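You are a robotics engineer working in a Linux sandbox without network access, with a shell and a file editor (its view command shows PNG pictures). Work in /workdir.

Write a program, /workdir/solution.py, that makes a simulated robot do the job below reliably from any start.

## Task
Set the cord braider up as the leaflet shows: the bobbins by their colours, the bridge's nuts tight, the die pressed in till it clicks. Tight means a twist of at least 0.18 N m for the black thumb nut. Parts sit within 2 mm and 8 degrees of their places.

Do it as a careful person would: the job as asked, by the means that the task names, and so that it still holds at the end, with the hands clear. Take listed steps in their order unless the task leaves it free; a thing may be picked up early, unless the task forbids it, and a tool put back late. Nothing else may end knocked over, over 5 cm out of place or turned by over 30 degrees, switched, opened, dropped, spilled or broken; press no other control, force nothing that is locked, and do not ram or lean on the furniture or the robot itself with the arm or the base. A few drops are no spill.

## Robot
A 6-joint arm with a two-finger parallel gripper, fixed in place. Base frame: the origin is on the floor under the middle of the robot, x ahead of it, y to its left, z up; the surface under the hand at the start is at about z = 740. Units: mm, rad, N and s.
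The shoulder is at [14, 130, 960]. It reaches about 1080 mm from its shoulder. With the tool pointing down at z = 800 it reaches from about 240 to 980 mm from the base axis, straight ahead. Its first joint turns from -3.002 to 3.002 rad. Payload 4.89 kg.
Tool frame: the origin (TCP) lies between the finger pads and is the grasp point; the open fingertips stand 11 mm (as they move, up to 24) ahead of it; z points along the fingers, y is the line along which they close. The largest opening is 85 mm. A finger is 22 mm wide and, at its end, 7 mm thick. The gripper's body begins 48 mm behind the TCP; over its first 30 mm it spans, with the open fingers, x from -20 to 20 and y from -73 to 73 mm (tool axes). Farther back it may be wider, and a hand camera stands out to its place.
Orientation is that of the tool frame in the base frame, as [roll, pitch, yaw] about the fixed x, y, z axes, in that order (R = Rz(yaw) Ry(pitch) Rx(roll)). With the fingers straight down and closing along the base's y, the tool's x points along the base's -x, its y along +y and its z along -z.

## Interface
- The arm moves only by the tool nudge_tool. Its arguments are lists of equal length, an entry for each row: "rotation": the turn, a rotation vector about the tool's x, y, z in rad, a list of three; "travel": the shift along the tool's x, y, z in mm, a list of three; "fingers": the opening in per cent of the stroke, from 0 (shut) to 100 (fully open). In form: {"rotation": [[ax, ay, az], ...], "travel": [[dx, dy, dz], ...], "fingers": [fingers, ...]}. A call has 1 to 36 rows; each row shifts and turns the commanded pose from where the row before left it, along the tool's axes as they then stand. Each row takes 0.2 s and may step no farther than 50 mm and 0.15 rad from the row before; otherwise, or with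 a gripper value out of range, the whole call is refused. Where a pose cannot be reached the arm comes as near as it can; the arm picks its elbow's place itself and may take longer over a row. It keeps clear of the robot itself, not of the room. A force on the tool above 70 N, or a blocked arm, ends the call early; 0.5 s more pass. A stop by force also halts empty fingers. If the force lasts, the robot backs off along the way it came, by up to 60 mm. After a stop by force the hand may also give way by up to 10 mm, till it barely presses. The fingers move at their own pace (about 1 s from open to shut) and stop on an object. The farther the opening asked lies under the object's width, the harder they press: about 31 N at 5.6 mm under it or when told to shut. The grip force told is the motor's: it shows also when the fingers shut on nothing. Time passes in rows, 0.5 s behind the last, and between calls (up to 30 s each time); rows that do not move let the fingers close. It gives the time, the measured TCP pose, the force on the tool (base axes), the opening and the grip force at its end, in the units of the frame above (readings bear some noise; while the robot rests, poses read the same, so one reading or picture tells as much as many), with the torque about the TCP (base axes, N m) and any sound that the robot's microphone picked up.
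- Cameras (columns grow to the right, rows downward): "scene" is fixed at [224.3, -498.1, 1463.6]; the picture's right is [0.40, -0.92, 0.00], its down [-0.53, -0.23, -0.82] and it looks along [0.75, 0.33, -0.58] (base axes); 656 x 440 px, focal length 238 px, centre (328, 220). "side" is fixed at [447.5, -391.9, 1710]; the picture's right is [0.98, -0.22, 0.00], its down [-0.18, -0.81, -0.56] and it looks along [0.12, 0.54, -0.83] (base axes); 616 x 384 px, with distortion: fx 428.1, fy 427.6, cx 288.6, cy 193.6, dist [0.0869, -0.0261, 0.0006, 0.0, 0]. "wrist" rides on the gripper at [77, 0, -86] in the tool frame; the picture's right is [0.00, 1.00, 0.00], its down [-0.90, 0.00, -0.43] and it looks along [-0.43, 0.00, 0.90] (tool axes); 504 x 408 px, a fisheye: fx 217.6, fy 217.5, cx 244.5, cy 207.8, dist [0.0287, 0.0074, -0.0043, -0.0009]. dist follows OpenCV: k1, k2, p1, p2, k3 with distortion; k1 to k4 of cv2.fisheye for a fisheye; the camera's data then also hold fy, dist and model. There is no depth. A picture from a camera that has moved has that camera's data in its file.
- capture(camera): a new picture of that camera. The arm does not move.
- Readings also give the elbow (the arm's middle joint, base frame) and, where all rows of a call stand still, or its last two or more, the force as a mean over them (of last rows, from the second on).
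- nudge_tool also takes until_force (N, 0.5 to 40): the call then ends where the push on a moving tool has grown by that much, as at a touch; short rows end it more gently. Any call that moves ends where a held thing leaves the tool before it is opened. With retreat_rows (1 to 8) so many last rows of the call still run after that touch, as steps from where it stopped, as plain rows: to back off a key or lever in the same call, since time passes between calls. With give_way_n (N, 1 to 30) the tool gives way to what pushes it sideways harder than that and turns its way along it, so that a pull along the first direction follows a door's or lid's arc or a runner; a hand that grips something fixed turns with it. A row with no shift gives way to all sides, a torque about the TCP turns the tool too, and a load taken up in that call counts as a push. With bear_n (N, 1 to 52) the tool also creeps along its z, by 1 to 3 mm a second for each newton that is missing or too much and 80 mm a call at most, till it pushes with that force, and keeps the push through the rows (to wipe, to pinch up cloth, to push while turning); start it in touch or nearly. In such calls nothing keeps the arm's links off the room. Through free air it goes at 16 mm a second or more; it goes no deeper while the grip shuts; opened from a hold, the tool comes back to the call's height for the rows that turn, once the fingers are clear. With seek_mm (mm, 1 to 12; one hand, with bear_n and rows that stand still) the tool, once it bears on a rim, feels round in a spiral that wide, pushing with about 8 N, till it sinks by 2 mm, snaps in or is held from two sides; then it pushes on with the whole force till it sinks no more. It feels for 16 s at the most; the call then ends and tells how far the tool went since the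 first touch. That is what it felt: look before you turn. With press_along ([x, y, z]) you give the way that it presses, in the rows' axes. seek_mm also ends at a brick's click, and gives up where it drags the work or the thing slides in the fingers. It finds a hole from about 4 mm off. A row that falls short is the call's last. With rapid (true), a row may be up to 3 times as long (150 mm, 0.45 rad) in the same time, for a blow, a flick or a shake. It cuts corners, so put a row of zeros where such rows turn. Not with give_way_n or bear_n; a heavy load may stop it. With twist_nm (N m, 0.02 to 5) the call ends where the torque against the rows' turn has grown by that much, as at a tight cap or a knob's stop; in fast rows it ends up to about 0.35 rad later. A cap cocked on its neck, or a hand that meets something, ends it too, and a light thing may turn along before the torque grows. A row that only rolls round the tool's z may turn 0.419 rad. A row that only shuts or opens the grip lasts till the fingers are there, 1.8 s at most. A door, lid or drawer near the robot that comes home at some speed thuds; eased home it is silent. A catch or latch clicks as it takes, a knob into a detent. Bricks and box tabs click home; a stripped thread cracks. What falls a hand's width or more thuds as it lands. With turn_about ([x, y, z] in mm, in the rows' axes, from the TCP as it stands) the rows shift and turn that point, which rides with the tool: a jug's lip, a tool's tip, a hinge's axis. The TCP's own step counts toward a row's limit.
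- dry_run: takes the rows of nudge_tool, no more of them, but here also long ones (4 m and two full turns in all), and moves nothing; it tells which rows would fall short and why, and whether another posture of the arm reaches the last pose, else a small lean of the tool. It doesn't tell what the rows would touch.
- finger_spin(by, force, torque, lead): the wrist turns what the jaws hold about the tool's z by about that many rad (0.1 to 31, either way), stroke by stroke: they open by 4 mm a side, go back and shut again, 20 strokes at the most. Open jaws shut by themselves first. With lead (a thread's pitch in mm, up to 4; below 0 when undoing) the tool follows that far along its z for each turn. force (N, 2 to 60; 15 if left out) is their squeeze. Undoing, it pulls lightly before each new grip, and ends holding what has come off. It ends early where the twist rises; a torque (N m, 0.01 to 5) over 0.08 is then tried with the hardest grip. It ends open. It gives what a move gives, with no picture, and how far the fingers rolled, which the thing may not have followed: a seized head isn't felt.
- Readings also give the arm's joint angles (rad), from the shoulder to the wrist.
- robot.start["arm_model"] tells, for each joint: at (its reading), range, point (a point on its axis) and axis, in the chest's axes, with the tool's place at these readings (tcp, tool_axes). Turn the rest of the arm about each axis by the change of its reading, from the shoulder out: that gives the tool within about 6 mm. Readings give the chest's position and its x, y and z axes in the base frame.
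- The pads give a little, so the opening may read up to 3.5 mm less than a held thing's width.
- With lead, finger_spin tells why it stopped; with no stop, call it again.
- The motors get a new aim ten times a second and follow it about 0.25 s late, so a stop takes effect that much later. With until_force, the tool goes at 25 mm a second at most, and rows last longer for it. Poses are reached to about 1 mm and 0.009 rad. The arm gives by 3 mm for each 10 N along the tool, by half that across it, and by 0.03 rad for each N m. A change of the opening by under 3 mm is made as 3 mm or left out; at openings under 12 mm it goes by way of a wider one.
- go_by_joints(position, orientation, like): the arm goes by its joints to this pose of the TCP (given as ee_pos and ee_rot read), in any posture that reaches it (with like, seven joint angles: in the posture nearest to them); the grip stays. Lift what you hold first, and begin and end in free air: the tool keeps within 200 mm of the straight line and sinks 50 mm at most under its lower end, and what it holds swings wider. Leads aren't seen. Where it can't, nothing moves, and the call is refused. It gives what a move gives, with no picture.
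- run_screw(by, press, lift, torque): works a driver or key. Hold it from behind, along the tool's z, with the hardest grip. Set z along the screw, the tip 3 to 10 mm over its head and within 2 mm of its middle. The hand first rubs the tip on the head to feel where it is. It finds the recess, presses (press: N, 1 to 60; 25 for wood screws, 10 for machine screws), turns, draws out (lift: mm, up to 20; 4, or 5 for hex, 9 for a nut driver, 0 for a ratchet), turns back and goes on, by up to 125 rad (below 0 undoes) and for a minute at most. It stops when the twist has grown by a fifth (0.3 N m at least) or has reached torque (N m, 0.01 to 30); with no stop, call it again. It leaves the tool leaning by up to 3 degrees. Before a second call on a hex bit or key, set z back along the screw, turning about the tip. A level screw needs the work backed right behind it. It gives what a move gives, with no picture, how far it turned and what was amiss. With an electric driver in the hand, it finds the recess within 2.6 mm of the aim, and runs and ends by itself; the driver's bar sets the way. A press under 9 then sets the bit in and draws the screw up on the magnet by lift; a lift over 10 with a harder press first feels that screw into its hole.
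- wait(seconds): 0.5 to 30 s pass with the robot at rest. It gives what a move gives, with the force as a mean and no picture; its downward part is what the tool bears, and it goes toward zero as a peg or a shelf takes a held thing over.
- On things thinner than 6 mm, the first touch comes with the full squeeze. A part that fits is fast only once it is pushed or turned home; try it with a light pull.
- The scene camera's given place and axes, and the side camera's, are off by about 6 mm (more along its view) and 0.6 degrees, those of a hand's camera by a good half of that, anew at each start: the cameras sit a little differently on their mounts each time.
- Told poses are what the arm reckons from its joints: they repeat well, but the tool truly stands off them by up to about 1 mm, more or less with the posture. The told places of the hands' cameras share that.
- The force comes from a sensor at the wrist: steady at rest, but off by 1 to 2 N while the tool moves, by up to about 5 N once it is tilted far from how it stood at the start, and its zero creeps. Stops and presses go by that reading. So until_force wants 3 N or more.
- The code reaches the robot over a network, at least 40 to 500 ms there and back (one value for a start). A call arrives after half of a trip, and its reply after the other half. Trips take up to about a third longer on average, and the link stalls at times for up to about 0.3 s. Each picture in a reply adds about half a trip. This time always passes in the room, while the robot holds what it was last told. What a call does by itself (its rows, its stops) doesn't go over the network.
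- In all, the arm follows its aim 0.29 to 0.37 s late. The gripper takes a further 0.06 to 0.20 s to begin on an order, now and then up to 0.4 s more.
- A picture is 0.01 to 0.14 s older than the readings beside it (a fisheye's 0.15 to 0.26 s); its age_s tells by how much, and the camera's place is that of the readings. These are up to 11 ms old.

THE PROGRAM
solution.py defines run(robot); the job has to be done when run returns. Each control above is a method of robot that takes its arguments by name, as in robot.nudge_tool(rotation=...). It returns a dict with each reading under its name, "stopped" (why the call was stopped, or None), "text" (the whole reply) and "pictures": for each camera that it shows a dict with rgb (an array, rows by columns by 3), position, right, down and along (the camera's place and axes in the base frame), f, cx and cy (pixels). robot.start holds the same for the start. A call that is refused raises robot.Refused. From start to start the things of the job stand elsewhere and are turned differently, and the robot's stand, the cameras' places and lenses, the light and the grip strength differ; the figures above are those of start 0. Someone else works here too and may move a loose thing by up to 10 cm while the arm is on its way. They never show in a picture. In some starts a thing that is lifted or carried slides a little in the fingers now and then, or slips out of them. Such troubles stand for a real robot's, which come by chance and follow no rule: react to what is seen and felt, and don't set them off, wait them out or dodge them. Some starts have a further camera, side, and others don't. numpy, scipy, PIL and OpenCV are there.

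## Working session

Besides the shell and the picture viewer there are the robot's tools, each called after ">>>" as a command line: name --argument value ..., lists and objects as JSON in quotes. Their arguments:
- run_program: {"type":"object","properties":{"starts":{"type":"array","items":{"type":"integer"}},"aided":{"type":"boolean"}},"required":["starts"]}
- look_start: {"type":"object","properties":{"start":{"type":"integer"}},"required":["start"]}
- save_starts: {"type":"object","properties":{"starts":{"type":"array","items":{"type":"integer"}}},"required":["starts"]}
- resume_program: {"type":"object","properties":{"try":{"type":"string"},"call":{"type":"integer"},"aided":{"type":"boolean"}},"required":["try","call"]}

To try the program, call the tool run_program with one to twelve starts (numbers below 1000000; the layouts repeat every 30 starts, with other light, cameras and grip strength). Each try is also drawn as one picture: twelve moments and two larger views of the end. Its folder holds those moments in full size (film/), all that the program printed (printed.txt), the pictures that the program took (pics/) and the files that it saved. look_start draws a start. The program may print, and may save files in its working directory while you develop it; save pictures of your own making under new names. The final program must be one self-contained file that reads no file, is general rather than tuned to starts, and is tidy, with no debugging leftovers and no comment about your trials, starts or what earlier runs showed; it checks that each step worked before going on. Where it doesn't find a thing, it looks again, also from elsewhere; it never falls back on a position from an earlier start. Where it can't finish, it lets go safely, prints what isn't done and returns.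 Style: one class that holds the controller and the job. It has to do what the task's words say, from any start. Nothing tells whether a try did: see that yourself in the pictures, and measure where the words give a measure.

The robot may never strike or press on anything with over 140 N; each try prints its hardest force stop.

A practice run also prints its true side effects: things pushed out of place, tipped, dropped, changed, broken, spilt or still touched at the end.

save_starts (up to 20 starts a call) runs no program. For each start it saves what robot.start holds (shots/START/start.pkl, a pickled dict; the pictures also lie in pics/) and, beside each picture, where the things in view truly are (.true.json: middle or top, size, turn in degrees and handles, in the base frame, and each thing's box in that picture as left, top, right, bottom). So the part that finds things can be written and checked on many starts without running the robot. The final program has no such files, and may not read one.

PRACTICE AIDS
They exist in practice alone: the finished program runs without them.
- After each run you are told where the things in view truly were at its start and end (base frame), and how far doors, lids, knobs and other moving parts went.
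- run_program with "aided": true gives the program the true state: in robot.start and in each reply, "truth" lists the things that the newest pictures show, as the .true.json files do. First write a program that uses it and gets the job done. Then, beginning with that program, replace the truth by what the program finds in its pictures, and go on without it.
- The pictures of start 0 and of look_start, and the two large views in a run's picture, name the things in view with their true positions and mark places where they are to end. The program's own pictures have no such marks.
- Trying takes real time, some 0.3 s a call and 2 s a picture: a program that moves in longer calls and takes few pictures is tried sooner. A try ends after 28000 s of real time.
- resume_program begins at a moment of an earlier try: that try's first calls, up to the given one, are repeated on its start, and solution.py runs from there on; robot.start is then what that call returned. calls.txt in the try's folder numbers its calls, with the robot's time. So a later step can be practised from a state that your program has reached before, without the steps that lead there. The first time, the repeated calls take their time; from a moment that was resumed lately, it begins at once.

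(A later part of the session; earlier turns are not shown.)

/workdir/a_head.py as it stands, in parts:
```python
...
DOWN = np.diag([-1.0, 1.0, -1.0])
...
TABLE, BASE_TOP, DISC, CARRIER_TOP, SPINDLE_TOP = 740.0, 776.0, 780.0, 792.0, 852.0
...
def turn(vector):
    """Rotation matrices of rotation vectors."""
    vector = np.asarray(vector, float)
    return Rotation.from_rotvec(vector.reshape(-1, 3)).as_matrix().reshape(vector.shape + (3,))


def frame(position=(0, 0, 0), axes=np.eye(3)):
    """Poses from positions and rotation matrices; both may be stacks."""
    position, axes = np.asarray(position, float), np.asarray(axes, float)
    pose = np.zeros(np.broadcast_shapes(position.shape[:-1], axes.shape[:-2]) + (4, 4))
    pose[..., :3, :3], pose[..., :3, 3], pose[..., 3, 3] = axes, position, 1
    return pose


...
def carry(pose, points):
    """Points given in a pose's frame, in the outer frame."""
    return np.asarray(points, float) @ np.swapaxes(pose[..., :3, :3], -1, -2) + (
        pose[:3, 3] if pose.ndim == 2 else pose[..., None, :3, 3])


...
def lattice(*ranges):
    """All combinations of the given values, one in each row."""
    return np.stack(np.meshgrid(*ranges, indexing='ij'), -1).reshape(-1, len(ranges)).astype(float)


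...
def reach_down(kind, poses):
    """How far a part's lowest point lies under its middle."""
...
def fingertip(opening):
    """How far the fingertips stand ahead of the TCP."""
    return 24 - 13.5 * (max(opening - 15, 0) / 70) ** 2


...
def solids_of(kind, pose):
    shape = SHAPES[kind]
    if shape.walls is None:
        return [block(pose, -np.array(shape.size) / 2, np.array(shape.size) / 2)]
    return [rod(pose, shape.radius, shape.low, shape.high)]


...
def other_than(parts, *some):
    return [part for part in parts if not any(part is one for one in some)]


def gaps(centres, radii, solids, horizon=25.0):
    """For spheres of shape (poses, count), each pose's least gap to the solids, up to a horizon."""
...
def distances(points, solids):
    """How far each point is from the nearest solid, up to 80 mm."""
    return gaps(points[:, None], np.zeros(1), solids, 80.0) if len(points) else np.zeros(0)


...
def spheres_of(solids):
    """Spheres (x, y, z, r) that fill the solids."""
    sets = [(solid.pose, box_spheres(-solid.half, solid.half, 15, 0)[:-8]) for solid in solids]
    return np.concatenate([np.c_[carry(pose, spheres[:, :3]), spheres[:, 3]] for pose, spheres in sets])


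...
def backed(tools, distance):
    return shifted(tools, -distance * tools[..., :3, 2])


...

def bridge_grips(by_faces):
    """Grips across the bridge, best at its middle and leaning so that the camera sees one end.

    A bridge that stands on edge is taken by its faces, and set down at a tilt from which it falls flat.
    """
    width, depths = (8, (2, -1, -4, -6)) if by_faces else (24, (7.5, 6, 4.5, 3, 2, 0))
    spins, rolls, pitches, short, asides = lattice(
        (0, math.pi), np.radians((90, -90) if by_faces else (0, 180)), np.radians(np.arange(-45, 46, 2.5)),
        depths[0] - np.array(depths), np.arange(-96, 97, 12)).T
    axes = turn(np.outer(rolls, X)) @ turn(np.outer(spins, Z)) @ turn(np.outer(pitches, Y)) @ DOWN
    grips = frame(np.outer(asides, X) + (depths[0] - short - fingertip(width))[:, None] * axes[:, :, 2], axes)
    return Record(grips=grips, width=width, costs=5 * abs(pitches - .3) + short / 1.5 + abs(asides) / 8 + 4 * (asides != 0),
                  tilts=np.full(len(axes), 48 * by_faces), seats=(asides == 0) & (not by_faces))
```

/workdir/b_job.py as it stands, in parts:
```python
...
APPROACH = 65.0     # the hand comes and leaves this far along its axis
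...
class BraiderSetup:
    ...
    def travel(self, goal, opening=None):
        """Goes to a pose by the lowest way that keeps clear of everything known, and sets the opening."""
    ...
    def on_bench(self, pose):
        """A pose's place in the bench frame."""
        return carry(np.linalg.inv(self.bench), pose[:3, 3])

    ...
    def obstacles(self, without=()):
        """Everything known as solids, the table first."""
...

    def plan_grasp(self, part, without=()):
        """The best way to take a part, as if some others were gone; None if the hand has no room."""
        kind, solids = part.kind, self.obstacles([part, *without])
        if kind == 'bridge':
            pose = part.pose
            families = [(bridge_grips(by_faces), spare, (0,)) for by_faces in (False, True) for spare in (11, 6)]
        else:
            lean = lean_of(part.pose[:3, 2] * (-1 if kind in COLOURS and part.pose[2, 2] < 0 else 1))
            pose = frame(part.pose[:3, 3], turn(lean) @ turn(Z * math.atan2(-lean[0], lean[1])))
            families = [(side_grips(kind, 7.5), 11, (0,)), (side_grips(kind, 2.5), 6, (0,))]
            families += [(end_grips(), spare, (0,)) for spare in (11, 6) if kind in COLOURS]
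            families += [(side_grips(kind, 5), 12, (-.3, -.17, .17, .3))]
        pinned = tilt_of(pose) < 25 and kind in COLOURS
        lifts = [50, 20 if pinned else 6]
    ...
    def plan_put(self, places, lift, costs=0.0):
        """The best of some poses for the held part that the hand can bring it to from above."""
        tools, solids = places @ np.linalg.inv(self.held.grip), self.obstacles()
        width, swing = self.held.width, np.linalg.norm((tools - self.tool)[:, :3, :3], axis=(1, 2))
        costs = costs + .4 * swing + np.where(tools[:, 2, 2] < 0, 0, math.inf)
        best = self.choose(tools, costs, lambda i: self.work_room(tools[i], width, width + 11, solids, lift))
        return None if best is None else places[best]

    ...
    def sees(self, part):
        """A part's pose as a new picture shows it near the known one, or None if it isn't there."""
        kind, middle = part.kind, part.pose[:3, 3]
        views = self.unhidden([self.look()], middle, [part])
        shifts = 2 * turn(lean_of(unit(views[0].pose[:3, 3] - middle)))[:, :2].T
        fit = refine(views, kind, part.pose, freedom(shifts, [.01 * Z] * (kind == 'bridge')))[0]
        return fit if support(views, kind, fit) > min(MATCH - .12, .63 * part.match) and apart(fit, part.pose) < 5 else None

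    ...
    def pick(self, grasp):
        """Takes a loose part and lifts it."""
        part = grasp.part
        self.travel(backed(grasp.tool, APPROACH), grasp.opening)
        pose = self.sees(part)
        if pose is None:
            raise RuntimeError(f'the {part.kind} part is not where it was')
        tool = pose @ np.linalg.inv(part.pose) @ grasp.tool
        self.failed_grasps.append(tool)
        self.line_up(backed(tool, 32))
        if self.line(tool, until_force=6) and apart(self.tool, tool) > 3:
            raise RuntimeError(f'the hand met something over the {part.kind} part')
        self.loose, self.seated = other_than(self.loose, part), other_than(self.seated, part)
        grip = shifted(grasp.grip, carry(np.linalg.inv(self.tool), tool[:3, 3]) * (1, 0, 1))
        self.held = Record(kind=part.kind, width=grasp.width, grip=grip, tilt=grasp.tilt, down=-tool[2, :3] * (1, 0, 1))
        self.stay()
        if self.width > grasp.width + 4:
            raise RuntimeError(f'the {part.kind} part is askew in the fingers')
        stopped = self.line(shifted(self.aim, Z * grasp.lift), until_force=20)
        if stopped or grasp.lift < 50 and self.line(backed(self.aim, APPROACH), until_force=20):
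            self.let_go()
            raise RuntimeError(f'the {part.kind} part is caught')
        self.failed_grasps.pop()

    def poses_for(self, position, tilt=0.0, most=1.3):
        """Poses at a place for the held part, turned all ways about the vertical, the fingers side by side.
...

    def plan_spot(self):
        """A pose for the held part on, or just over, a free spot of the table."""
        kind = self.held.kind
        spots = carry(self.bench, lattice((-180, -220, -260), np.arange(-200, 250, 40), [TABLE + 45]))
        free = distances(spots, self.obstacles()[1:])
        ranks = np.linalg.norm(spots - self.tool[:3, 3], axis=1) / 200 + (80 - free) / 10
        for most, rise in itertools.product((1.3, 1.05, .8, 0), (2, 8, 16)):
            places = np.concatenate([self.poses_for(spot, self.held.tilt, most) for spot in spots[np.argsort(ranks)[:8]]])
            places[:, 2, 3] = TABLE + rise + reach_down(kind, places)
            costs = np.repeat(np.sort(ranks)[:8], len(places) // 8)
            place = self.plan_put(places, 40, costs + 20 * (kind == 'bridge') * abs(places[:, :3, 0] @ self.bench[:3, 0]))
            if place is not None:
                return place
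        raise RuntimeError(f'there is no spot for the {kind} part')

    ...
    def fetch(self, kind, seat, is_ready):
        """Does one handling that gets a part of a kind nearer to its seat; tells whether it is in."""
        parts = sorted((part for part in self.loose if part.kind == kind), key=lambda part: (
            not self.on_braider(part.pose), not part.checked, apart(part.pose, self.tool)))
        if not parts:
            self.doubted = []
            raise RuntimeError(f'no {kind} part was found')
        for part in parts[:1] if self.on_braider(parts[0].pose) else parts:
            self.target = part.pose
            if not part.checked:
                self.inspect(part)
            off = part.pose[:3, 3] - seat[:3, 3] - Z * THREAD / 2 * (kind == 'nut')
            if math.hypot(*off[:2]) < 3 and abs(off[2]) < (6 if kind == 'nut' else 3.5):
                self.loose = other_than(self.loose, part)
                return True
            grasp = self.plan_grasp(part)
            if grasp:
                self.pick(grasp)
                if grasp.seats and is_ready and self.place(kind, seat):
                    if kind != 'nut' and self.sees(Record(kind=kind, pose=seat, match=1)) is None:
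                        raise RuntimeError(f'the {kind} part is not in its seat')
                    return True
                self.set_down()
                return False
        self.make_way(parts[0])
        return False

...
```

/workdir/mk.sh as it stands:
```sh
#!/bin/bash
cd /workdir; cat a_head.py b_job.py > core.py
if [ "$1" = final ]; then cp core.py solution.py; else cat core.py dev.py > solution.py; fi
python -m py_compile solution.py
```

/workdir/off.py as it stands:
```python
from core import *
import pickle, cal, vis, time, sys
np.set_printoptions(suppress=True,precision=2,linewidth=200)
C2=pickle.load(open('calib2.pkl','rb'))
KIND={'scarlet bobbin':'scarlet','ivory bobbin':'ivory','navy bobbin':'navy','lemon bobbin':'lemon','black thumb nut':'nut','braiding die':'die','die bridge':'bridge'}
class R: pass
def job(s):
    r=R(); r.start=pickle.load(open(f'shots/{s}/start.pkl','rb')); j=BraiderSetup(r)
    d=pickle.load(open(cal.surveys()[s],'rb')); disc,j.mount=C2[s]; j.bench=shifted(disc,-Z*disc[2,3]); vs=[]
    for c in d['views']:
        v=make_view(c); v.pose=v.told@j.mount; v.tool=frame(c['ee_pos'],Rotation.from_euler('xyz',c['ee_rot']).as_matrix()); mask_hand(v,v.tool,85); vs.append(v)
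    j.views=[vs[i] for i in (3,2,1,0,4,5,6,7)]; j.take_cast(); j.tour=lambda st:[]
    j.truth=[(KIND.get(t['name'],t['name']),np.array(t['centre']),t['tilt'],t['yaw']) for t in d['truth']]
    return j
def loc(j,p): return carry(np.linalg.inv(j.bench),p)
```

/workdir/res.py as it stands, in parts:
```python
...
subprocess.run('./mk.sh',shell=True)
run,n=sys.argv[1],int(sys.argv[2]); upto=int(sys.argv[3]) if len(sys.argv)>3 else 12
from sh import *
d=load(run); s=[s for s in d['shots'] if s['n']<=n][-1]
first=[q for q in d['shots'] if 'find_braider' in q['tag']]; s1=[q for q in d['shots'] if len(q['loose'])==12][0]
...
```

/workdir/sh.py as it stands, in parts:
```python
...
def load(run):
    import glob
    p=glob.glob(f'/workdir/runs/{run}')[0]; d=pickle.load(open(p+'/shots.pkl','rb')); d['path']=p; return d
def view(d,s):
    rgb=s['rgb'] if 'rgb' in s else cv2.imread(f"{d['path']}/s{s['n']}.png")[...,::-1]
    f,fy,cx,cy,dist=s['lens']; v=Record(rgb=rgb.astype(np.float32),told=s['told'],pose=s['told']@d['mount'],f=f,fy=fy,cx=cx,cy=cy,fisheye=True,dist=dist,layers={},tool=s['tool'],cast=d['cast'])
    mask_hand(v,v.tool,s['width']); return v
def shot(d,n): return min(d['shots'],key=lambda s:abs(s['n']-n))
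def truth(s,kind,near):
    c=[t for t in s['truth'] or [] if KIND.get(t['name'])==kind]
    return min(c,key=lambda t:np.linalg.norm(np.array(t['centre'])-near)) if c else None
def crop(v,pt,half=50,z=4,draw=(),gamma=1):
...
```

View /workdir/v/x.png

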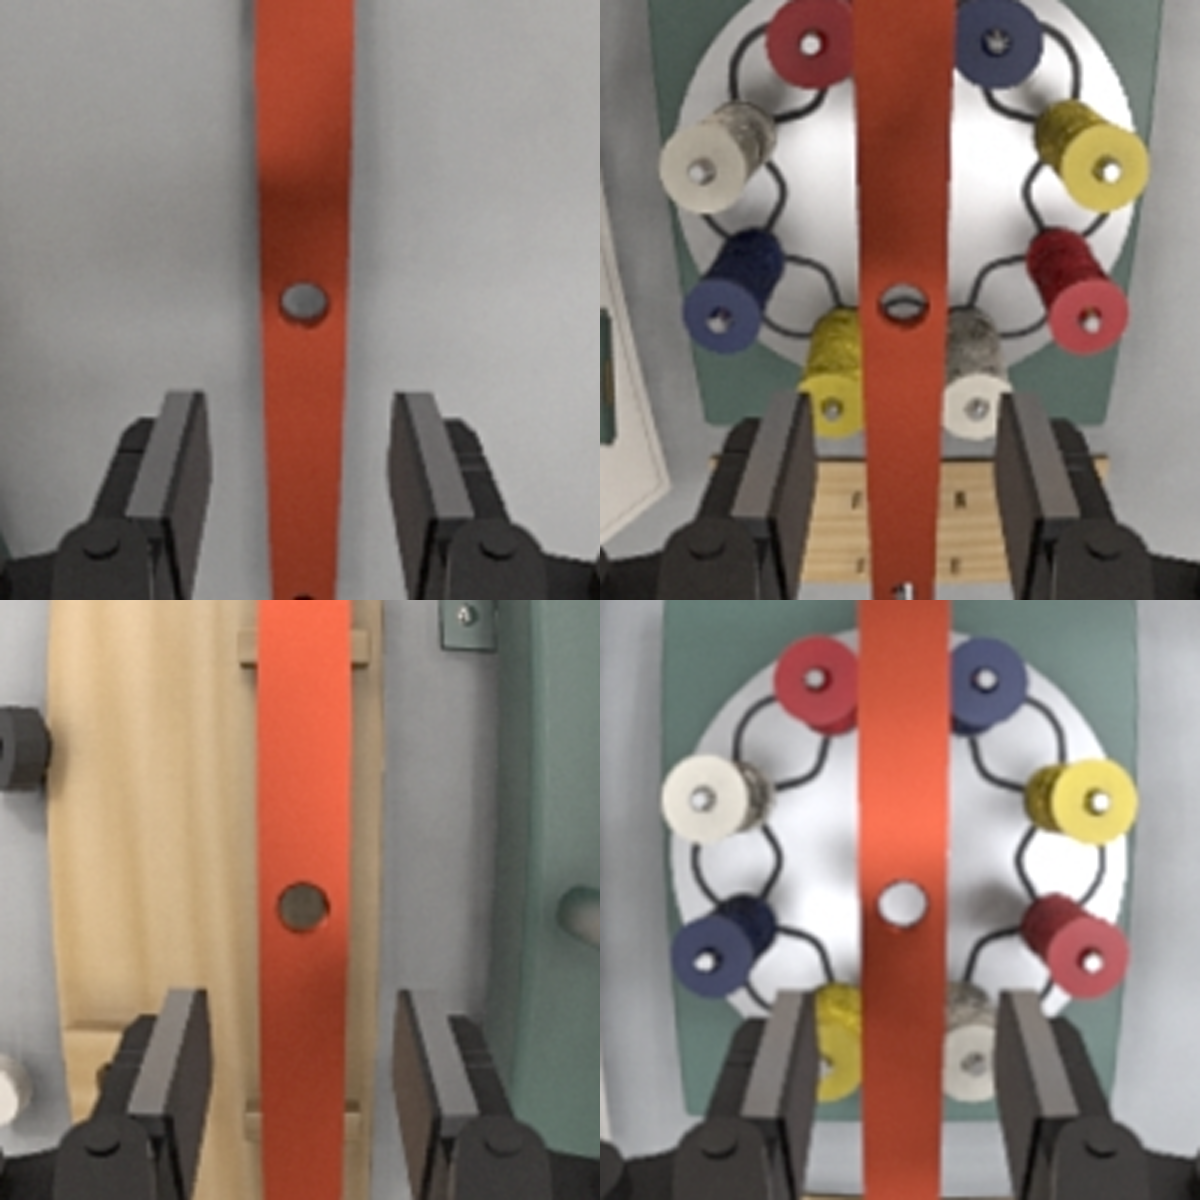

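```bash
cd /workdir; grep -c HEARD runs/029*/log.txt runs/030*/log.txt runs/031*/log.txt; grep -h HEARD runs/026_start49/log.txt | cut -c1-250; sed -n '/^\[240 /,/^\[257 /p' runs/033_start47/log.txt | cut -c1-200; echo; grep -B3 -A2 'HEARD.*click' runs/026_start49/log.txt | cut -c1-200
cat > t24.py <<'E'
from t11 import *
rows=[]
for r,n in (('033_start47',107),('033_start47',115),('033_start47',125),('032_start47',418),('032_start47',None),('026_start49',347)):
    d=load(r)
    s=shot(d,n) if n else [s for s in d['shots'] if s['tag'].endswith('check_grip') and s['held'] and s['held'][0]=='bridge'][:1]
    if s==[]: d=load('026_start49'); s=[s for s in d['shots'] if s['tag'].endswith('check_grip') and s['held'] and s['held'][0]=='bridge'][0]
    if isinstance(s,list): s=s[0]
    v=view(d,s); t=truth(s,'bridge',np.zeros(3))
    rows.append(crop(v,np.array(t['centre'])+4*Z,22,9,gamma=.8))
cv2.imwrite('v/x.png',np.vstack([np.hstack(rows[:3]),np.hstack(rows[3:])])[...,::-1])
E
OMP_NUM_THREADS=1 python t24.py
```

```text
runs/030_start36/log.txt:0
runs/031_start33/log.txt:0
[432 1114s]      . nudge_ 2 0.0 {'bear_n': 24} pos [817.6  74.2 923.6] F [-2.6  1.5 18. ] Tz 0.03 w 21.5 q6 1.14  HEARD snap 
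[240 1487s]      . nudge_ 1 0.0  pos [454.5 632.2 937.6] F [ 0.9 -0.6  0.4] Tz 0.02 w 22.1 g 39.0 q6 1.531   
[240 1487s]   hover -> [  0.   0. 901.]T0   cpu0
[241 1488s]      . nudge_ 1 0.0 {'until_force': 5} pos [454.9 631.9 928.6] F [1.3 0.  0.1] Tz 0.01 w 22.1 g 38.3 q6 1.529 stopped in row 1: the force on the tool changed by as much as was asked; the c
[241 1488s]   lower -> 2.65   cpu0
[242 1489s]      . nudge_ 2 0.0 {'bear_n': 24} pos [455.  631.  923.4] F [-0.3 -5.1 12. ] Tz 0.04 w 22.1 g 39.1 q6 1.529   
[243 1491s]      . nudge_ 1 38.372093023255815  pos [454.9 630.9 923.4] F [ 0.9 -0.2  0.5] Tz 0.02 w 32.4 g 0.1 q6 1.529   
[244 1492s]      . nudge_ 2 38.372093023255815  pos [454.8 632.  982.3] F [1.4 0.  0. ] Tz 0.02 w 32.4 g 0.0 q6 1.529   
[246 1493s]      sees die True 0.70 [ 0.24  0.48 -0.06] ERR[0.06 1.08 0.94] T0/0
[247 1495s]      . nudge_ 1 0.0  pos [454.8 631.9 982.8] F [1.6 0.2 0.1] Tz 0.03 w 0.0 g 28.2 q6 1.529   
[248 1496s]      . nudge_ 1 0.0  pos [455.  631.9 954.3] F [1.3 0.7 0.3] Tz 0.03 w 0.0 g 28.6 q6 1.529   
[249 1497s]      . nudge_ 1 0.0  pos [454.8 631.7 954.2] F [1.  0.7 0.4] Tz 0.03 w 0.0 g 28.5 q6 1.529   
[250 1499s]      . nudge_ 1 0.0 {'until_force': 5} pos [454.6 631.7 932.9] F [1.6 0.1 1.4] Tz 0.04 w 0.0 g 29.2 q6 1.529 stopped in row 1: the force on the tool changed by as much as was asked; the co
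[251 1500s]      . nudge_ 2 0.0 {'bear_n': 30} pos [454.5 631.6 932.8] F [-1.6 -3.8 23.7] Tz 0.05 w 0.0 g 29.1 q6 1.529   
[252 1501s]      . nudge_ 2 0.0  pos [454.5 631.6 985.9] F [ 1.4 -0.3  0.2] Tz 0.03 w 0.0 g 28.4 q6 1.529   
[253 1502s]      . nudge_ 1 0.0  pos [454.6 631.7 954.4] F [1.8 0.8 0.8] Tz 0.04 w 0.0 g 29.0 q6 1.529   
[254 1503s]      . nudge_ 1 0.0  pos [454.4 631.5 954.3] F [1.6 0.7 0.6] Tz 0.04 w 0.0 g 28.8 q6 1.529   
[255 1505s]      . nudge_ 1 0.0 {'until_force': 5} pos [454.9 631.2 932.9] F [1.3 0.3 1.4] Tz 0.04 w 0.0 g 28.9 q6 1.529 stopped in row 1: the force on the tool changed by as much as was asked; the co
[256 1506s]      . nudge_ 2 0.0 {'bear_n': 40} pos [454.8 631.1 932.8] F [-1.9 -3.8 24.1] Tz 0.02 w 0.0 g 28.6 q6 1.529   
[257 1507s]      . nudge_ 2 0.0  pos [455.2 631.4 985.1] F [ 1.  -0.8  0. ] Tz 0.03 w 0.0 g 28.4 q6 1.529   
grep: runs/029*/log.txt: No such file or directory
```

View /workdir/v/x.png

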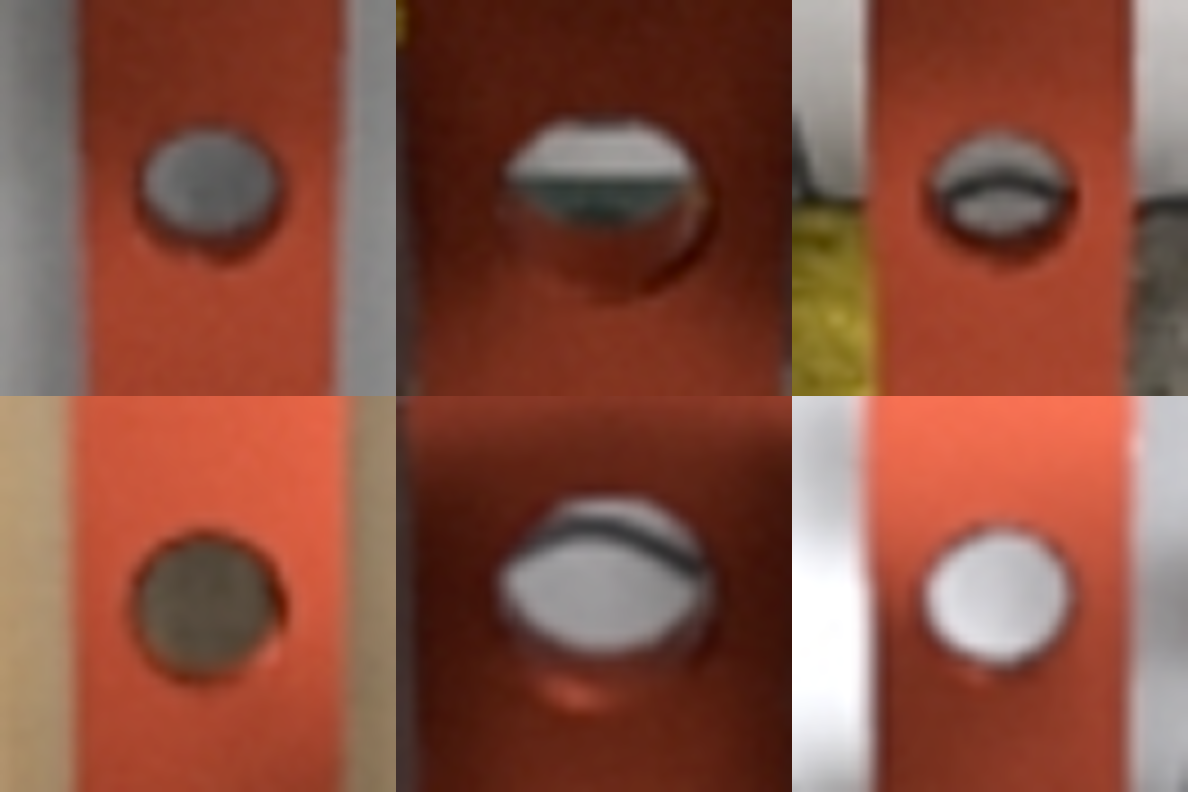

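```bash
cd /workdir; grep 'sees bridge' runs/032_start34/log.txt runs/032_start43/log.txt runs/032_start48/log.txt runs/032_start30/log.txt| cut -c1-140; grep -h -A1 -E "check_grip.*" runs/026_start*/log.txt >/dev/null; for f in runs/026_start*/log.txt; do sed -n '/>> fit (die/,$p' $f | grep -E ' lower ->' | tail -1; done; sed -i 's/^run,n=sys.argv\[1\]/R_,n=sys.argv[1]/; s/d=load(run)/d=load(R_)/' res.py; python res.py 032_start34 748; ls -la solution.py
```

```text
runs/032_start34/log.txt:[331 626s]      sees bridge True 0.79 [-0.26 -0.87  0.  ] ERR[-0.2  -0.89  0.  ] T0/0
runs/032_start43/log.txt:[320 663s]      sees bridge True 0.88 [-0.13  0.09 -0.04] ERR[-0.17  0.68 -0.04] T0/0
runs/032_start43/log.txt:[358 736s]      sees bridge True 0.91 [ 0.84  0.69 -0.48] ERR[ 1.68  0.41 -1.6 ] T5/5
runs/032_start48/log.txt:[361 683s]      sees bridge True 0.89 [ 0.35 -1.42  0.2 ] ERR[ 1.1  -0.28  0.2 ] T0/0
runs/032_start48/log.txt:[389 735s]      sees bridge True 0.90 [ 0.13 -0.95  0.15] ERR[ 1.63 -0.13  0.15] T0/0
runs/032_start48/log.txt:[417 786s]      sees bridge True 0.89 [ 0.36 -0.86  0.11] ERR[1.75 0.52 0.11] T0/0
runs/032_start48/log.txt:[431 808s]      sees bridge True 0.86 [1.36 0.15 0.18] ERR[1.34 1.19 0.18] T0/0
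runs/032_start30/log.txt:[311 640s]      sees bridge True 0.80 [ 0.14 -0.73  0.  ] ERR[-0.67  0.45  0.  ] T0/0
runs/032_start30/log.txt:[339 694s]      sees bridge True 0.82 [-0.2  -0.55 -0.03] ERR[-0.88  0.96 -0.03] T0/0
runs/032_start30/log.txt:[368 748s]      sees bridge True 0.83 [-0.82 -0.54 -0.24] ERR[-0.5   0.77 -0.24] T0/0
runs/032_start30/log.txt:[385 776s]      sees bridge True 0.79 [-0.75  0.57 -0.21] ERR[-0.41  0.99 -0.21] T0/0
[438 1078s]   lower -> 2.11   cpu0
[375 949s]   lower -> 1.18   cpu0
[326 951s]   lower -> 1.33   cpu0
[291 876s]   lower -> 2.03   cpu0
[343 971s]   lower -> 0.46   cpu0
[431 1113s]   lower -> 2.30   cpu0
[316 878s]   lower -> 1.23   cpu0
[358 985s]   lower -> 3.76   cpu0
-rw-r--r-- 1 agent agent 4735022 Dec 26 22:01 solution.py
```

>>> resume_program --try "032_start34" --call 748 --aided true

```text
start 34: the program ran to its end; ended at 5626 s after 1557 calls; force stops 0; side effects: none; picture: runs/034_start34/film.png
truly, at the start (base frame, mm): scarlet bobbin middle [216.0, 691.0, 776.0], turned -127.0 degrees; ivory bobbin middle [90.0, 586.0, 768.0], turned -61.0 degrees; navy bobbin middle [229.0, 808.0, 776.0], turned 136.0 degrees; lemon bobbin middle [237.0, 627.0, 768.0], turned -119.0 degrees; ivory bobbin middle [300.0, 787.0, 776.0], turned 97.0 degrees; scarlet bobbin middle [181.0, 780.0, 776.0], turned -41.0 degrees; lemon bobbin middle [169.0, 713.0, 776.0], turned 45.0 degrees; navy bobbin middle [179.0, 521.0, 768.0], turned 171.0 degrees; die bridge middle [510.0, 435.0, 762.0], turned 46.0 degrees; black thumb nut middle [480.0, 324.0, 755.0], turned -44.0 degrees; black thumb nut middle [569.0, 328.0, 747.0], turned 58.0 degrees; braiding die middle [699.0, 430.0, 749.0], turned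 -109.0 degrees; bridge board middle [529.0, 416.0, 749.0], turned -44.0 degrees
truly, at the end (base frame, mm): scarlet bobbin middle [315.0, 532.0, 820.0], turned -132.0 degrees; ivory bobbin middle [316.0, 589.0, 820.0], turned -85.0 degrees; navy bobbin middle [413.0, 629.0, 820.0], turned 141.0 degrees; lemon bobbin middle [355.0, 492.0, 820.0], turned -22.0 degrees; ivory bobbin middle [452.0, 589.0, 820.0], turned 93.0 degrees; scarlet bobbin middle [452.0, 533.0, 820.0], turned 90.0 degrees; lemon bobbin middle [355.0, 629.0, 820.0], turned 40.0 degrees; navy bobbin middle [412.0, 493.0, 820.0], turned 75.0 degrees; die bridge middle [384.0, 561.0, 894.0], turned 135.0 degrees; black thumb nut middle [531.0, 505.0, 753.0], turned -135.0 degrees; black thumb nut middle [469.0, 476.0, 905.0], turned 137.0 degrees; braiding die middle [368.0, 553.0, 791.0], turned -122.0 degrees; bridge board middle [529.0, 416.0, 749.0], turned -44.0 degrees; brass bush middle [571.0, 211.0, 754.0], turned -45.0 degrees; pinion spindle middle [649.0, 288.0, 775.0], turned -45.0 degrees; brass bush middle [610.0, 172.0, 754.0], turned -45.0 degrees
Trying again: the nut part is not where it was
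Trying again: the nut part is not where it was
Trying again: the die part is not where it was
Trying again: the nut part is not where it was
Trying again: the die part is not where it was
Trying again: the nut part is not where it was
Trying again: the nut part is not where it was
Trying again: the die part is not where it was
Trying again: the nut part is not where it was
Trying again: the nut part is not where it was
Trying again: the nut part is not where it was
Trying again: the nut part is not where it was
Trying again: the die part is not where it was
Trying again: the nut part is not where it was
Trying again: the nut part is not where it was
Trying again: the nut part is not where it was
Trying again: no die part was found
Trying again: the nut part is not where it was
Trying again: the nut part is not where it was
Trying again: the die part is not where it was
Trying again: the nut part is not where it was
Trying again: the die part is not where it was
Trying again: the die part is not where it was
Trying again: the nut part is not where it was
Trying again: the nut part is not where it was
 call last):
  File "solution.py", line 1828, in run
    j.recover(); j.look_round(); j.work_through(steps[:12])
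                                 ~~~~~~~~~~~~~~^^^^^^^^^^^^
  File "solution.py", line 1685, in work_through
    self.fit(*left[0])
    ~~~~~~~~^^^^^^^^^^
  File "solution.py", line 1759, in fit
    try: return self._fit(kind,seat)
                ~~~~~~~~~^^^^^^^^^^^
  File "solution.py", line 1793, in f
    r=base(self,*a,**k); x=''
  File "solution.py", line 1654, in fit
    raise RuntimeError(f'the {kind} part could not be fitted')
RuntimeError: the die part could not be fitted

calls 1557 time 5626.1
```

```bash
cd /workdir; sed -n '1,/RAISED/p' runs/034_start34/log.txt | tail -32 | cut -c1-330; grep -c HEARD runs/034_start34/log.txt
```

```text
[48 1876s]      . nudge_ 1 43.02325581395349  pos [468.5 475.3 961.5] F [0.6 0.2 0.9] Tz 0.02 w 36.3 g 0.2 q6 1.428   
[49 1878s]      . nudge_ 1 43.02325581395349 {'until_force': 6} pos [467.7 475.5 930. ] F [ 0.5 -0.1  0.2] Tz 0.03 w 36.3 g 0.0 q6 1.428   
[50 1879s]      . nudge_ 1 0.0  pos [468.2 476.5 930.6] F [2.4 2.9 0.5] Tz 0.01 w 25.6 g 28.5 q6 1.426   
[51 1882s]      . nudge_ 2 0.0 {'until_force': 20} pos [468.2 475.2 979.9] F [ 0.3 -0.1  0.2] Tz 0.0 w 25.6 g 28.9 q6 1.426   
[51 1882s]     pick -> None   cpu0
[51 1882s]     >> set_down ()
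[53 1883s]      check_grip -> False ERR[0.21 0.15 1.57] T0/0  cpu0
[53 1883s]      plan_spot -> [-220. -120.  749.]T0   cpu0
[54 1886s]      . nudge_ 8 0.0  pos [312.8 321.  792. ] F [ 0.5 -0.1  0.6] Tz 0.02 w 25.6 g 28.8 q6 1.274   
[55 1888s]      . nudge_ 2 0.0 {'until_force': 3} pos [313.5 321.4 766.2] F [0.5 0.4 1.3] Tz 0.03 w 25.6 g 28.9 q6 1.274 stopped in row 2: the force on the tool changed by as much as was asked; the commanded pose now lies on the row's line, as far along as the tool got  
[55 1888s]      lower -> 11.97   cpu0
[56 1889s]      . nudge_ 1 43.02325581395349  pos [313.5 321.4 766.2] F [0.2 0.2 0.6] Tz 0.02 w 36.8 g 0.1 q6 1.274   
[57 1890s]      . nudge_ 2 43.02325581395349  pos [312.7 320.9 831.1] F [0.2 0.3 0.4] Tz 0.0 w 36.8 g 0.0 q6 1.274   
[57 1890s]     set_down -> None   cpu0
[57 1890s]    take_off -> None   cpu1
[57 1890s]   make_way -> None   cpu2
[57 1890s]   plan_grasp -> None   cpu4
[57 1890s]   >> make_way ({kind=die pose=[-15.8   5.5 791.3]T94})
[57 1890s]    plan_grasp -> None   cpu5
[57 1890s]    plan_slide -> None   cpu1
[57 1890s]    >> take_off ({kind=nut pose=[  0. 120. 905.]T0})
[58 1904s]      . nudge_ 13 43.02325581395349  pos [297.9 646.3 953.6] F [0.5 0.2 0.7] Tz 0.0 w 36.8 g 0.0 q6 1.717   
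[59 1905s]      . nudge_ 1 43.02325581395349  pos [300.  644.6 952.2] F [0.2 0.6 0.3] Tz 0.01 w 36.8 g 0.0 q6 1.71   
[60 1906s]      . nudge_ 1 43.02325581395349  pos [299.2 646.  953.5] F [0.3 0.3 0.6] Tz 0.0 w 36.8 g 0.1 q6 1.724   
[61 1908s]      . nudge_ 1 43.02325581395349 {'until_force': 6} pos [299.  645.9 930.8] F [0.1 0.2 1.1] Tz 0.01 w 36.3 g 0.0 q6 1.724   
[62 1938s]      . finger 0  {'by': -31, 'lead': -1, 'torque': 1, 'force': 15} pos [299.1 645.3 931.6] F [-0.1  0.1  0.3] Tz 0.01 w 12.4 g 0.1 q6 0.12 it turns too hard, or the strokes slip, at about 0.21 N m  {'fingers rolled': -4.503, 'strokes': 4}
[63 1940s]      . nudge_ 1 43.02325581395349  pos [299.1 645.3 931.6] F [-0.2  0.1  0.4] Tz 0.01 w 36.3 g 0.1 q6 0.12   
[64 1941s]      . nudge_ 2 43.02325581395349  pos [299.  644.9 996.7] F [0.4 0.4 0.8] Tz 0.0 w 36.3 g 0.2 q6 0.12   
[64 1941s]     plan_grasp -> {tool=[  0.  120.  931.2]T180 lift=50 width=26 tilt=0.00 seats=True} ERR[-231.66  140.74  158.  ] T0/90  cpu0
[65 1944s]      . nudge_ 11 43.02325581395349  pos [299.6 646.  996.6] F [0.4 0.4 0.9] Tz 0.0 w 36.3 g 0.1 q6 -1.335   
[67 1945s]      sees nut False 0.21 [0. 0. 0.] ERR[-231.66  140.74  158.  ] T0/90
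[67 1945s]     pick RAISED the nut part is not where it was 
0
```

```bash
cd /workdir; grep finger runs/034_start34/log.txt | head -3 | cut -c1-330; grep -E 'take_stock|look_round ->' runs/034_start34/log.txt | head -8 | cut -c1-100;  grep -A3 take_stock runs/034_start34/log.txt | head -30 | cut -c1-140; nproc
```

```text
[39 1741s]      . finger 0  {'by': -31, 'lead': -1, 'torque': 1, 'force': 15} pos [468.8 475.8 934. ] F [ 0.1 -0.1  0.2] Tz 0.01 w 39.3 g 0.0 q6 -2.66   {'fingers rolled': -15.533, 'strokes': 6}
[40 1817s]      . finger 0  {'by': -31, 'lead': -1, 'torque': 1, 'force': 15} pos [469.5 475.5 936.4] F [0.  0.2 0.5] Tz 0.0 w 38.4 g 0.1 q6 -2.655   {'fingers rolled': -15.708, 'strokes': 6}
[41 1863s]      . finger 0  {'by': -31, 'lead': -1, 'torque': 1, 'force': 15} pos [469.5 475.3 942.5] F [0.4 0.4 0.1] Tz 0.01 w 25.2 g 28.8 q6 -2.656 it has come off its thread and is still held  {'fingers rolled': -9.425, 'strokes': 4}
[25 1628s]   take_stock -> None N=12
[25 1628s]  look_round -> None   cpu14
[104 2008s]    take_stock -> None N=12
[104 2008s]   look_round -> None   cpu24
[161 2159s]    take_stock -> None N=12
[161 2159s]   look_round -> None   cpu24
[206 2256s]    take_stock -> None N=12
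[206 2256s]   look_round -> None   cpu21
[25 1628s]   take_stock -> None N=12
      {kind=die pose=[-16.6   5.3 790.9]T93} 0.63 ERR[ 0.56 -0.18 -0.13] T93/90  cpu13
[25 1628s]  look_round -> None   cpu14
[25 1628s]  >> fit (die, [  0.  -0. 901.]T0)
--
[104 2008s]    take_stock -> None N=12
      {kind=nut pose=[-219.7 -120.5  747. ]T0} 0.86 ERR[-0.33  0.3   0.  ] T0/0 
      {kind=die pose=[-16.8   5.4 791.6]T93} 0.60 ERR[ 0.36 -0.24  0.57] T93/90  cpu23
[104 2008s]   look_round -> None   cpu24
--
[161 2159s]    take_stock -> None N=12
      {kind=nut pose=[-219.8 -120.4  747. ]T0} 0.87 ERR[-0.44  0.28  0.  ] T0/0 
      {kind=die pose=[ 81.2   2.  793.3]T61} 0.63 ERR[72.12 66.53  2.34] T61/90  cpu24
[161 2159s]   look_round -> None   cpu24
--
[206 2256s]    take_stock -> None N=12
      {kind=nut pose=[-220.1 -120.2  747. ]T0} 0.86 ERR[-0.78  0.23  0.  ] T0/0 
      {kind=die pose=[-17.1   5.5 791.8]T92} 0.59 ERR[ 0.09 -0.43  0.83] T92/90  cpu21
[206 2256s]   look_round -> None   cpu21
--
[263 2405s]    take_stock -> None N=12
      {kind=nut pose=[-219.8 -120.4  747. ]T0} 0.86 ERR[-0.42  0.29  0.  ] T0/0 
      {kind=die pose=[-474.4 -188.4  757. ]T29} 0.43 ERR[-186.61 -460.65  -33.98] T29/90  cpu22
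[263 2405s]   look_round -> None   cpu22
--
[343 2739s]    take_stock -> None N=12
      {kind=die pose=[-16.7   5.5 792.3]T92} 0.58 ERR[ 0.42 -0.13  1.28] T92/90  cpu21
[343 2739s]   look_round -> None   cpu22
[344 2751s]      . nudge_ 7 100.0  pos [347.4 532.7 892.8] F [0.3 0.6 1.1] Tz -0.02 w 85.3 g 0.0 q6 0.077   
--
2
```

```bash
cd /workdir; python - <<'E'
def rep(s,a,b,n=1):
    assert s.count(a)>=1,a
    return s.replace(a,b,n)
b=open('b_job.py').read(); a=open('a_head.py').read()
i=a.index("def bridge_grips(by_faces):")
a=a[:i]+'''def bridge_grips(purpose):
    """Grips on the bridge: to 'seat' it, to 'turn' it over, or to 'raise' one that stands on edge.

    The best seating grip is at the middle and leans so that the camera sees one end. A turning grip
    leans far out over an end. A bridge on edge is taken by its faces and set down aslant, to fall flat.
    """
    width, rolls, depths = (8, (90, -90), (2, -1, -4, -6)) if purpose == 'raise' else (24, (0, 180), (7.5, 6, 4.5, 3, 2, 0))
    pitches, asides = ((65, 60, 55), (96, 84)) if purpose == 'turn' else (np.arange(-45, 46, 2.5), np.arange(-96, 97, 12))
    rolls, spins, pitches, depths, asides = lattice(np.radians(rolls), (0, math.pi), np.radians(pitches), depths, asides).T
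    along = turn(np.outer(rolls, X)) @ turn(np.outer(spins, Z))
    axes = along @ turn(np.outer(pitches, Y)) @ DOWN
    grips = frame(asides[:, None] * along[:, :, 0] + (depths - fingertip(width))[:, None] * axes[:, :, 2], axes)
    costs = 5 * abs(pitches - .3) + (depths.max() - depths) / 1.5 + abs(asides) / 8 + 4 * (asides != 0)
    return Record(grips=grips, width=width, costs=costs, tilts=np.full(len(axes), 48 * (purpose == 'raise')),
                  seats=(asides == 0) & (purpose == 'seat'))
'''
open('a_head.py','w').write(a)
b=rep(b,"def plan_grasp(self, part, without=()):","def plan_grasp(self, part, without=(), purposes=('seat', 'raise')):")
b=rep(b,"[(bridge_grips(by_faces), spare, (0,)) for by_faces in (False, True) for spare in (11, 6)]","[(bridge_grips(purpose), spare, (0,)) for purpose in purposes for spare in (11, 6)]")
b=rep(b,'''        self.travel(backed(grasp.tool, APPROACH), grasp.opening)
        pose = self.sees(part)
''','''        self.target = part.pose
        self.travel(backed(grasp.tool, APPROACH), grasp.opening)
        pose = self.sees(part)
        self.loose, self.seated = other_than(self.loose, part), other_than(self.seated, part)
''')
b=rep(b,'''        self.loose, self.seated = other_than(self.loose, part), other_than(self.seated, part)
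        grip =''','''        grip =''')
b=rep(b,'''    def plan_spot(self):
        """A pose for the held part on, or just over, a free spot of the table."""
        kind = self.held.kind
        spots = carry(self.bench, lattice((-180, -220, -260), np.arange(-200, 250, 40), [TABLE + 45]))
        free = distances(spots, self.obstacles()[1:])
        ranks = np.linalg.norm(spots - self.tool[:3, 3], axis=1) / 200 + (80 - free) / 10
        for most, rise in itertools.product((1.3, 1.05, .8, 0), (2, 8, 16)):
            places = np.concatenate([self.poses_for(spot, self.held.tilt, most) for spot in spots[np.argsort(ranks)[:8]]])
            places[:, 2, 3] = TABLE + rise + reach_down(kind, places)
            costs = np.repeat(np.sort(ranks)[:8], len(places) // 8)
            place = self.plan_put(places, 40, costs + 20 * (kind == 'bridge') * abs(places[:, :3, 0] @ self.bench[:3, 0]))
''','''    def table_places(self, most=0.0, rise=0.0):
        """Poses for the held part at a rise over the table before the braider, and what each costs."""
        kind, solids = self.held.kind, self.obstacles()[1:]
        spots = carry(self.bench, lattice((-150, -180, -220, -260, -300), np.arange(-200, 250, 40), [0]))
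        places = np.concatenate([self.poses_for(spot, self.held.tilt, most) for spot in spots])
        places[:, 2, 3] = TABLE + rise + reach_down(kind, places)
        body = spheres_of(solids_of(kind, np.eye(4)))[:, :3]
        free = gaps(carry(places, body[::1 + len(body) // 20]), np.zeros(1), solids, 80.0)
        costs = np.linalg.norm((places - self.tool)[:, :3, 3], axis=1) / 200 + (80 - free) / 10
        return places, np.where((free > 20) & (self.on_bench(places)[:, 0] > -280), costs, math.inf)

    def plan_spot(self):
        """A pose for the held part on, or just over, a free spot of the table."""
        for most, rise in itertools.product((1.3, 1.05, .8, 0), (2, 8, 16)):
            place = self.plan_put(*self.table_places(most, rise), 40)
''') if 0 else b
open('b_job.py','w').write(b)
E
grep -n "def plan_spot" -A16 b_job.py
```

```text
628:    def plan_spot(self):
629-        """A pose for the held part on, or just over, a free spot of the table."""
630-        kind = self.held.kind
631-        spots = carry(self.bench, lattice((-180, -220, -260), np.arange(-200, 250, 40), [TABLE + 45]))
632-        free = distances(spots, self.obstacles()[1:])
633-        ranks = np.linalg.norm(spots - self.tool[:3, 3], axis=1) / 200 + (80 - free) / 10
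634-        for most, rise in itertools.product((1.3, 1.05, .8, 0), (2, 8, 16)):
635-            places = np.concatenate([self.poses_for(spot, self.held.tilt, most) for spot in spots[np.argsort(ranks)[:8]]])
636-            places[:, 2, 3] = TABLE + rise + reach_down(kind, places)
637-            costs = np.repeat(np.sort(ranks)[:8], len(places) // 8)
638-            place = self.plan_put(places, 40, costs + 20 * (kind == 'bridge') * abs(places[:, :3, 0] @ self.bench[:3, 0]))
639-            if place is not None:
640-                return place
641-        raise RuntimeError(f'there is no spot for the {kind} part')
642-
643-    def set_down(self):
644-        """Sets the held part on the table, to be taken anew."""
```

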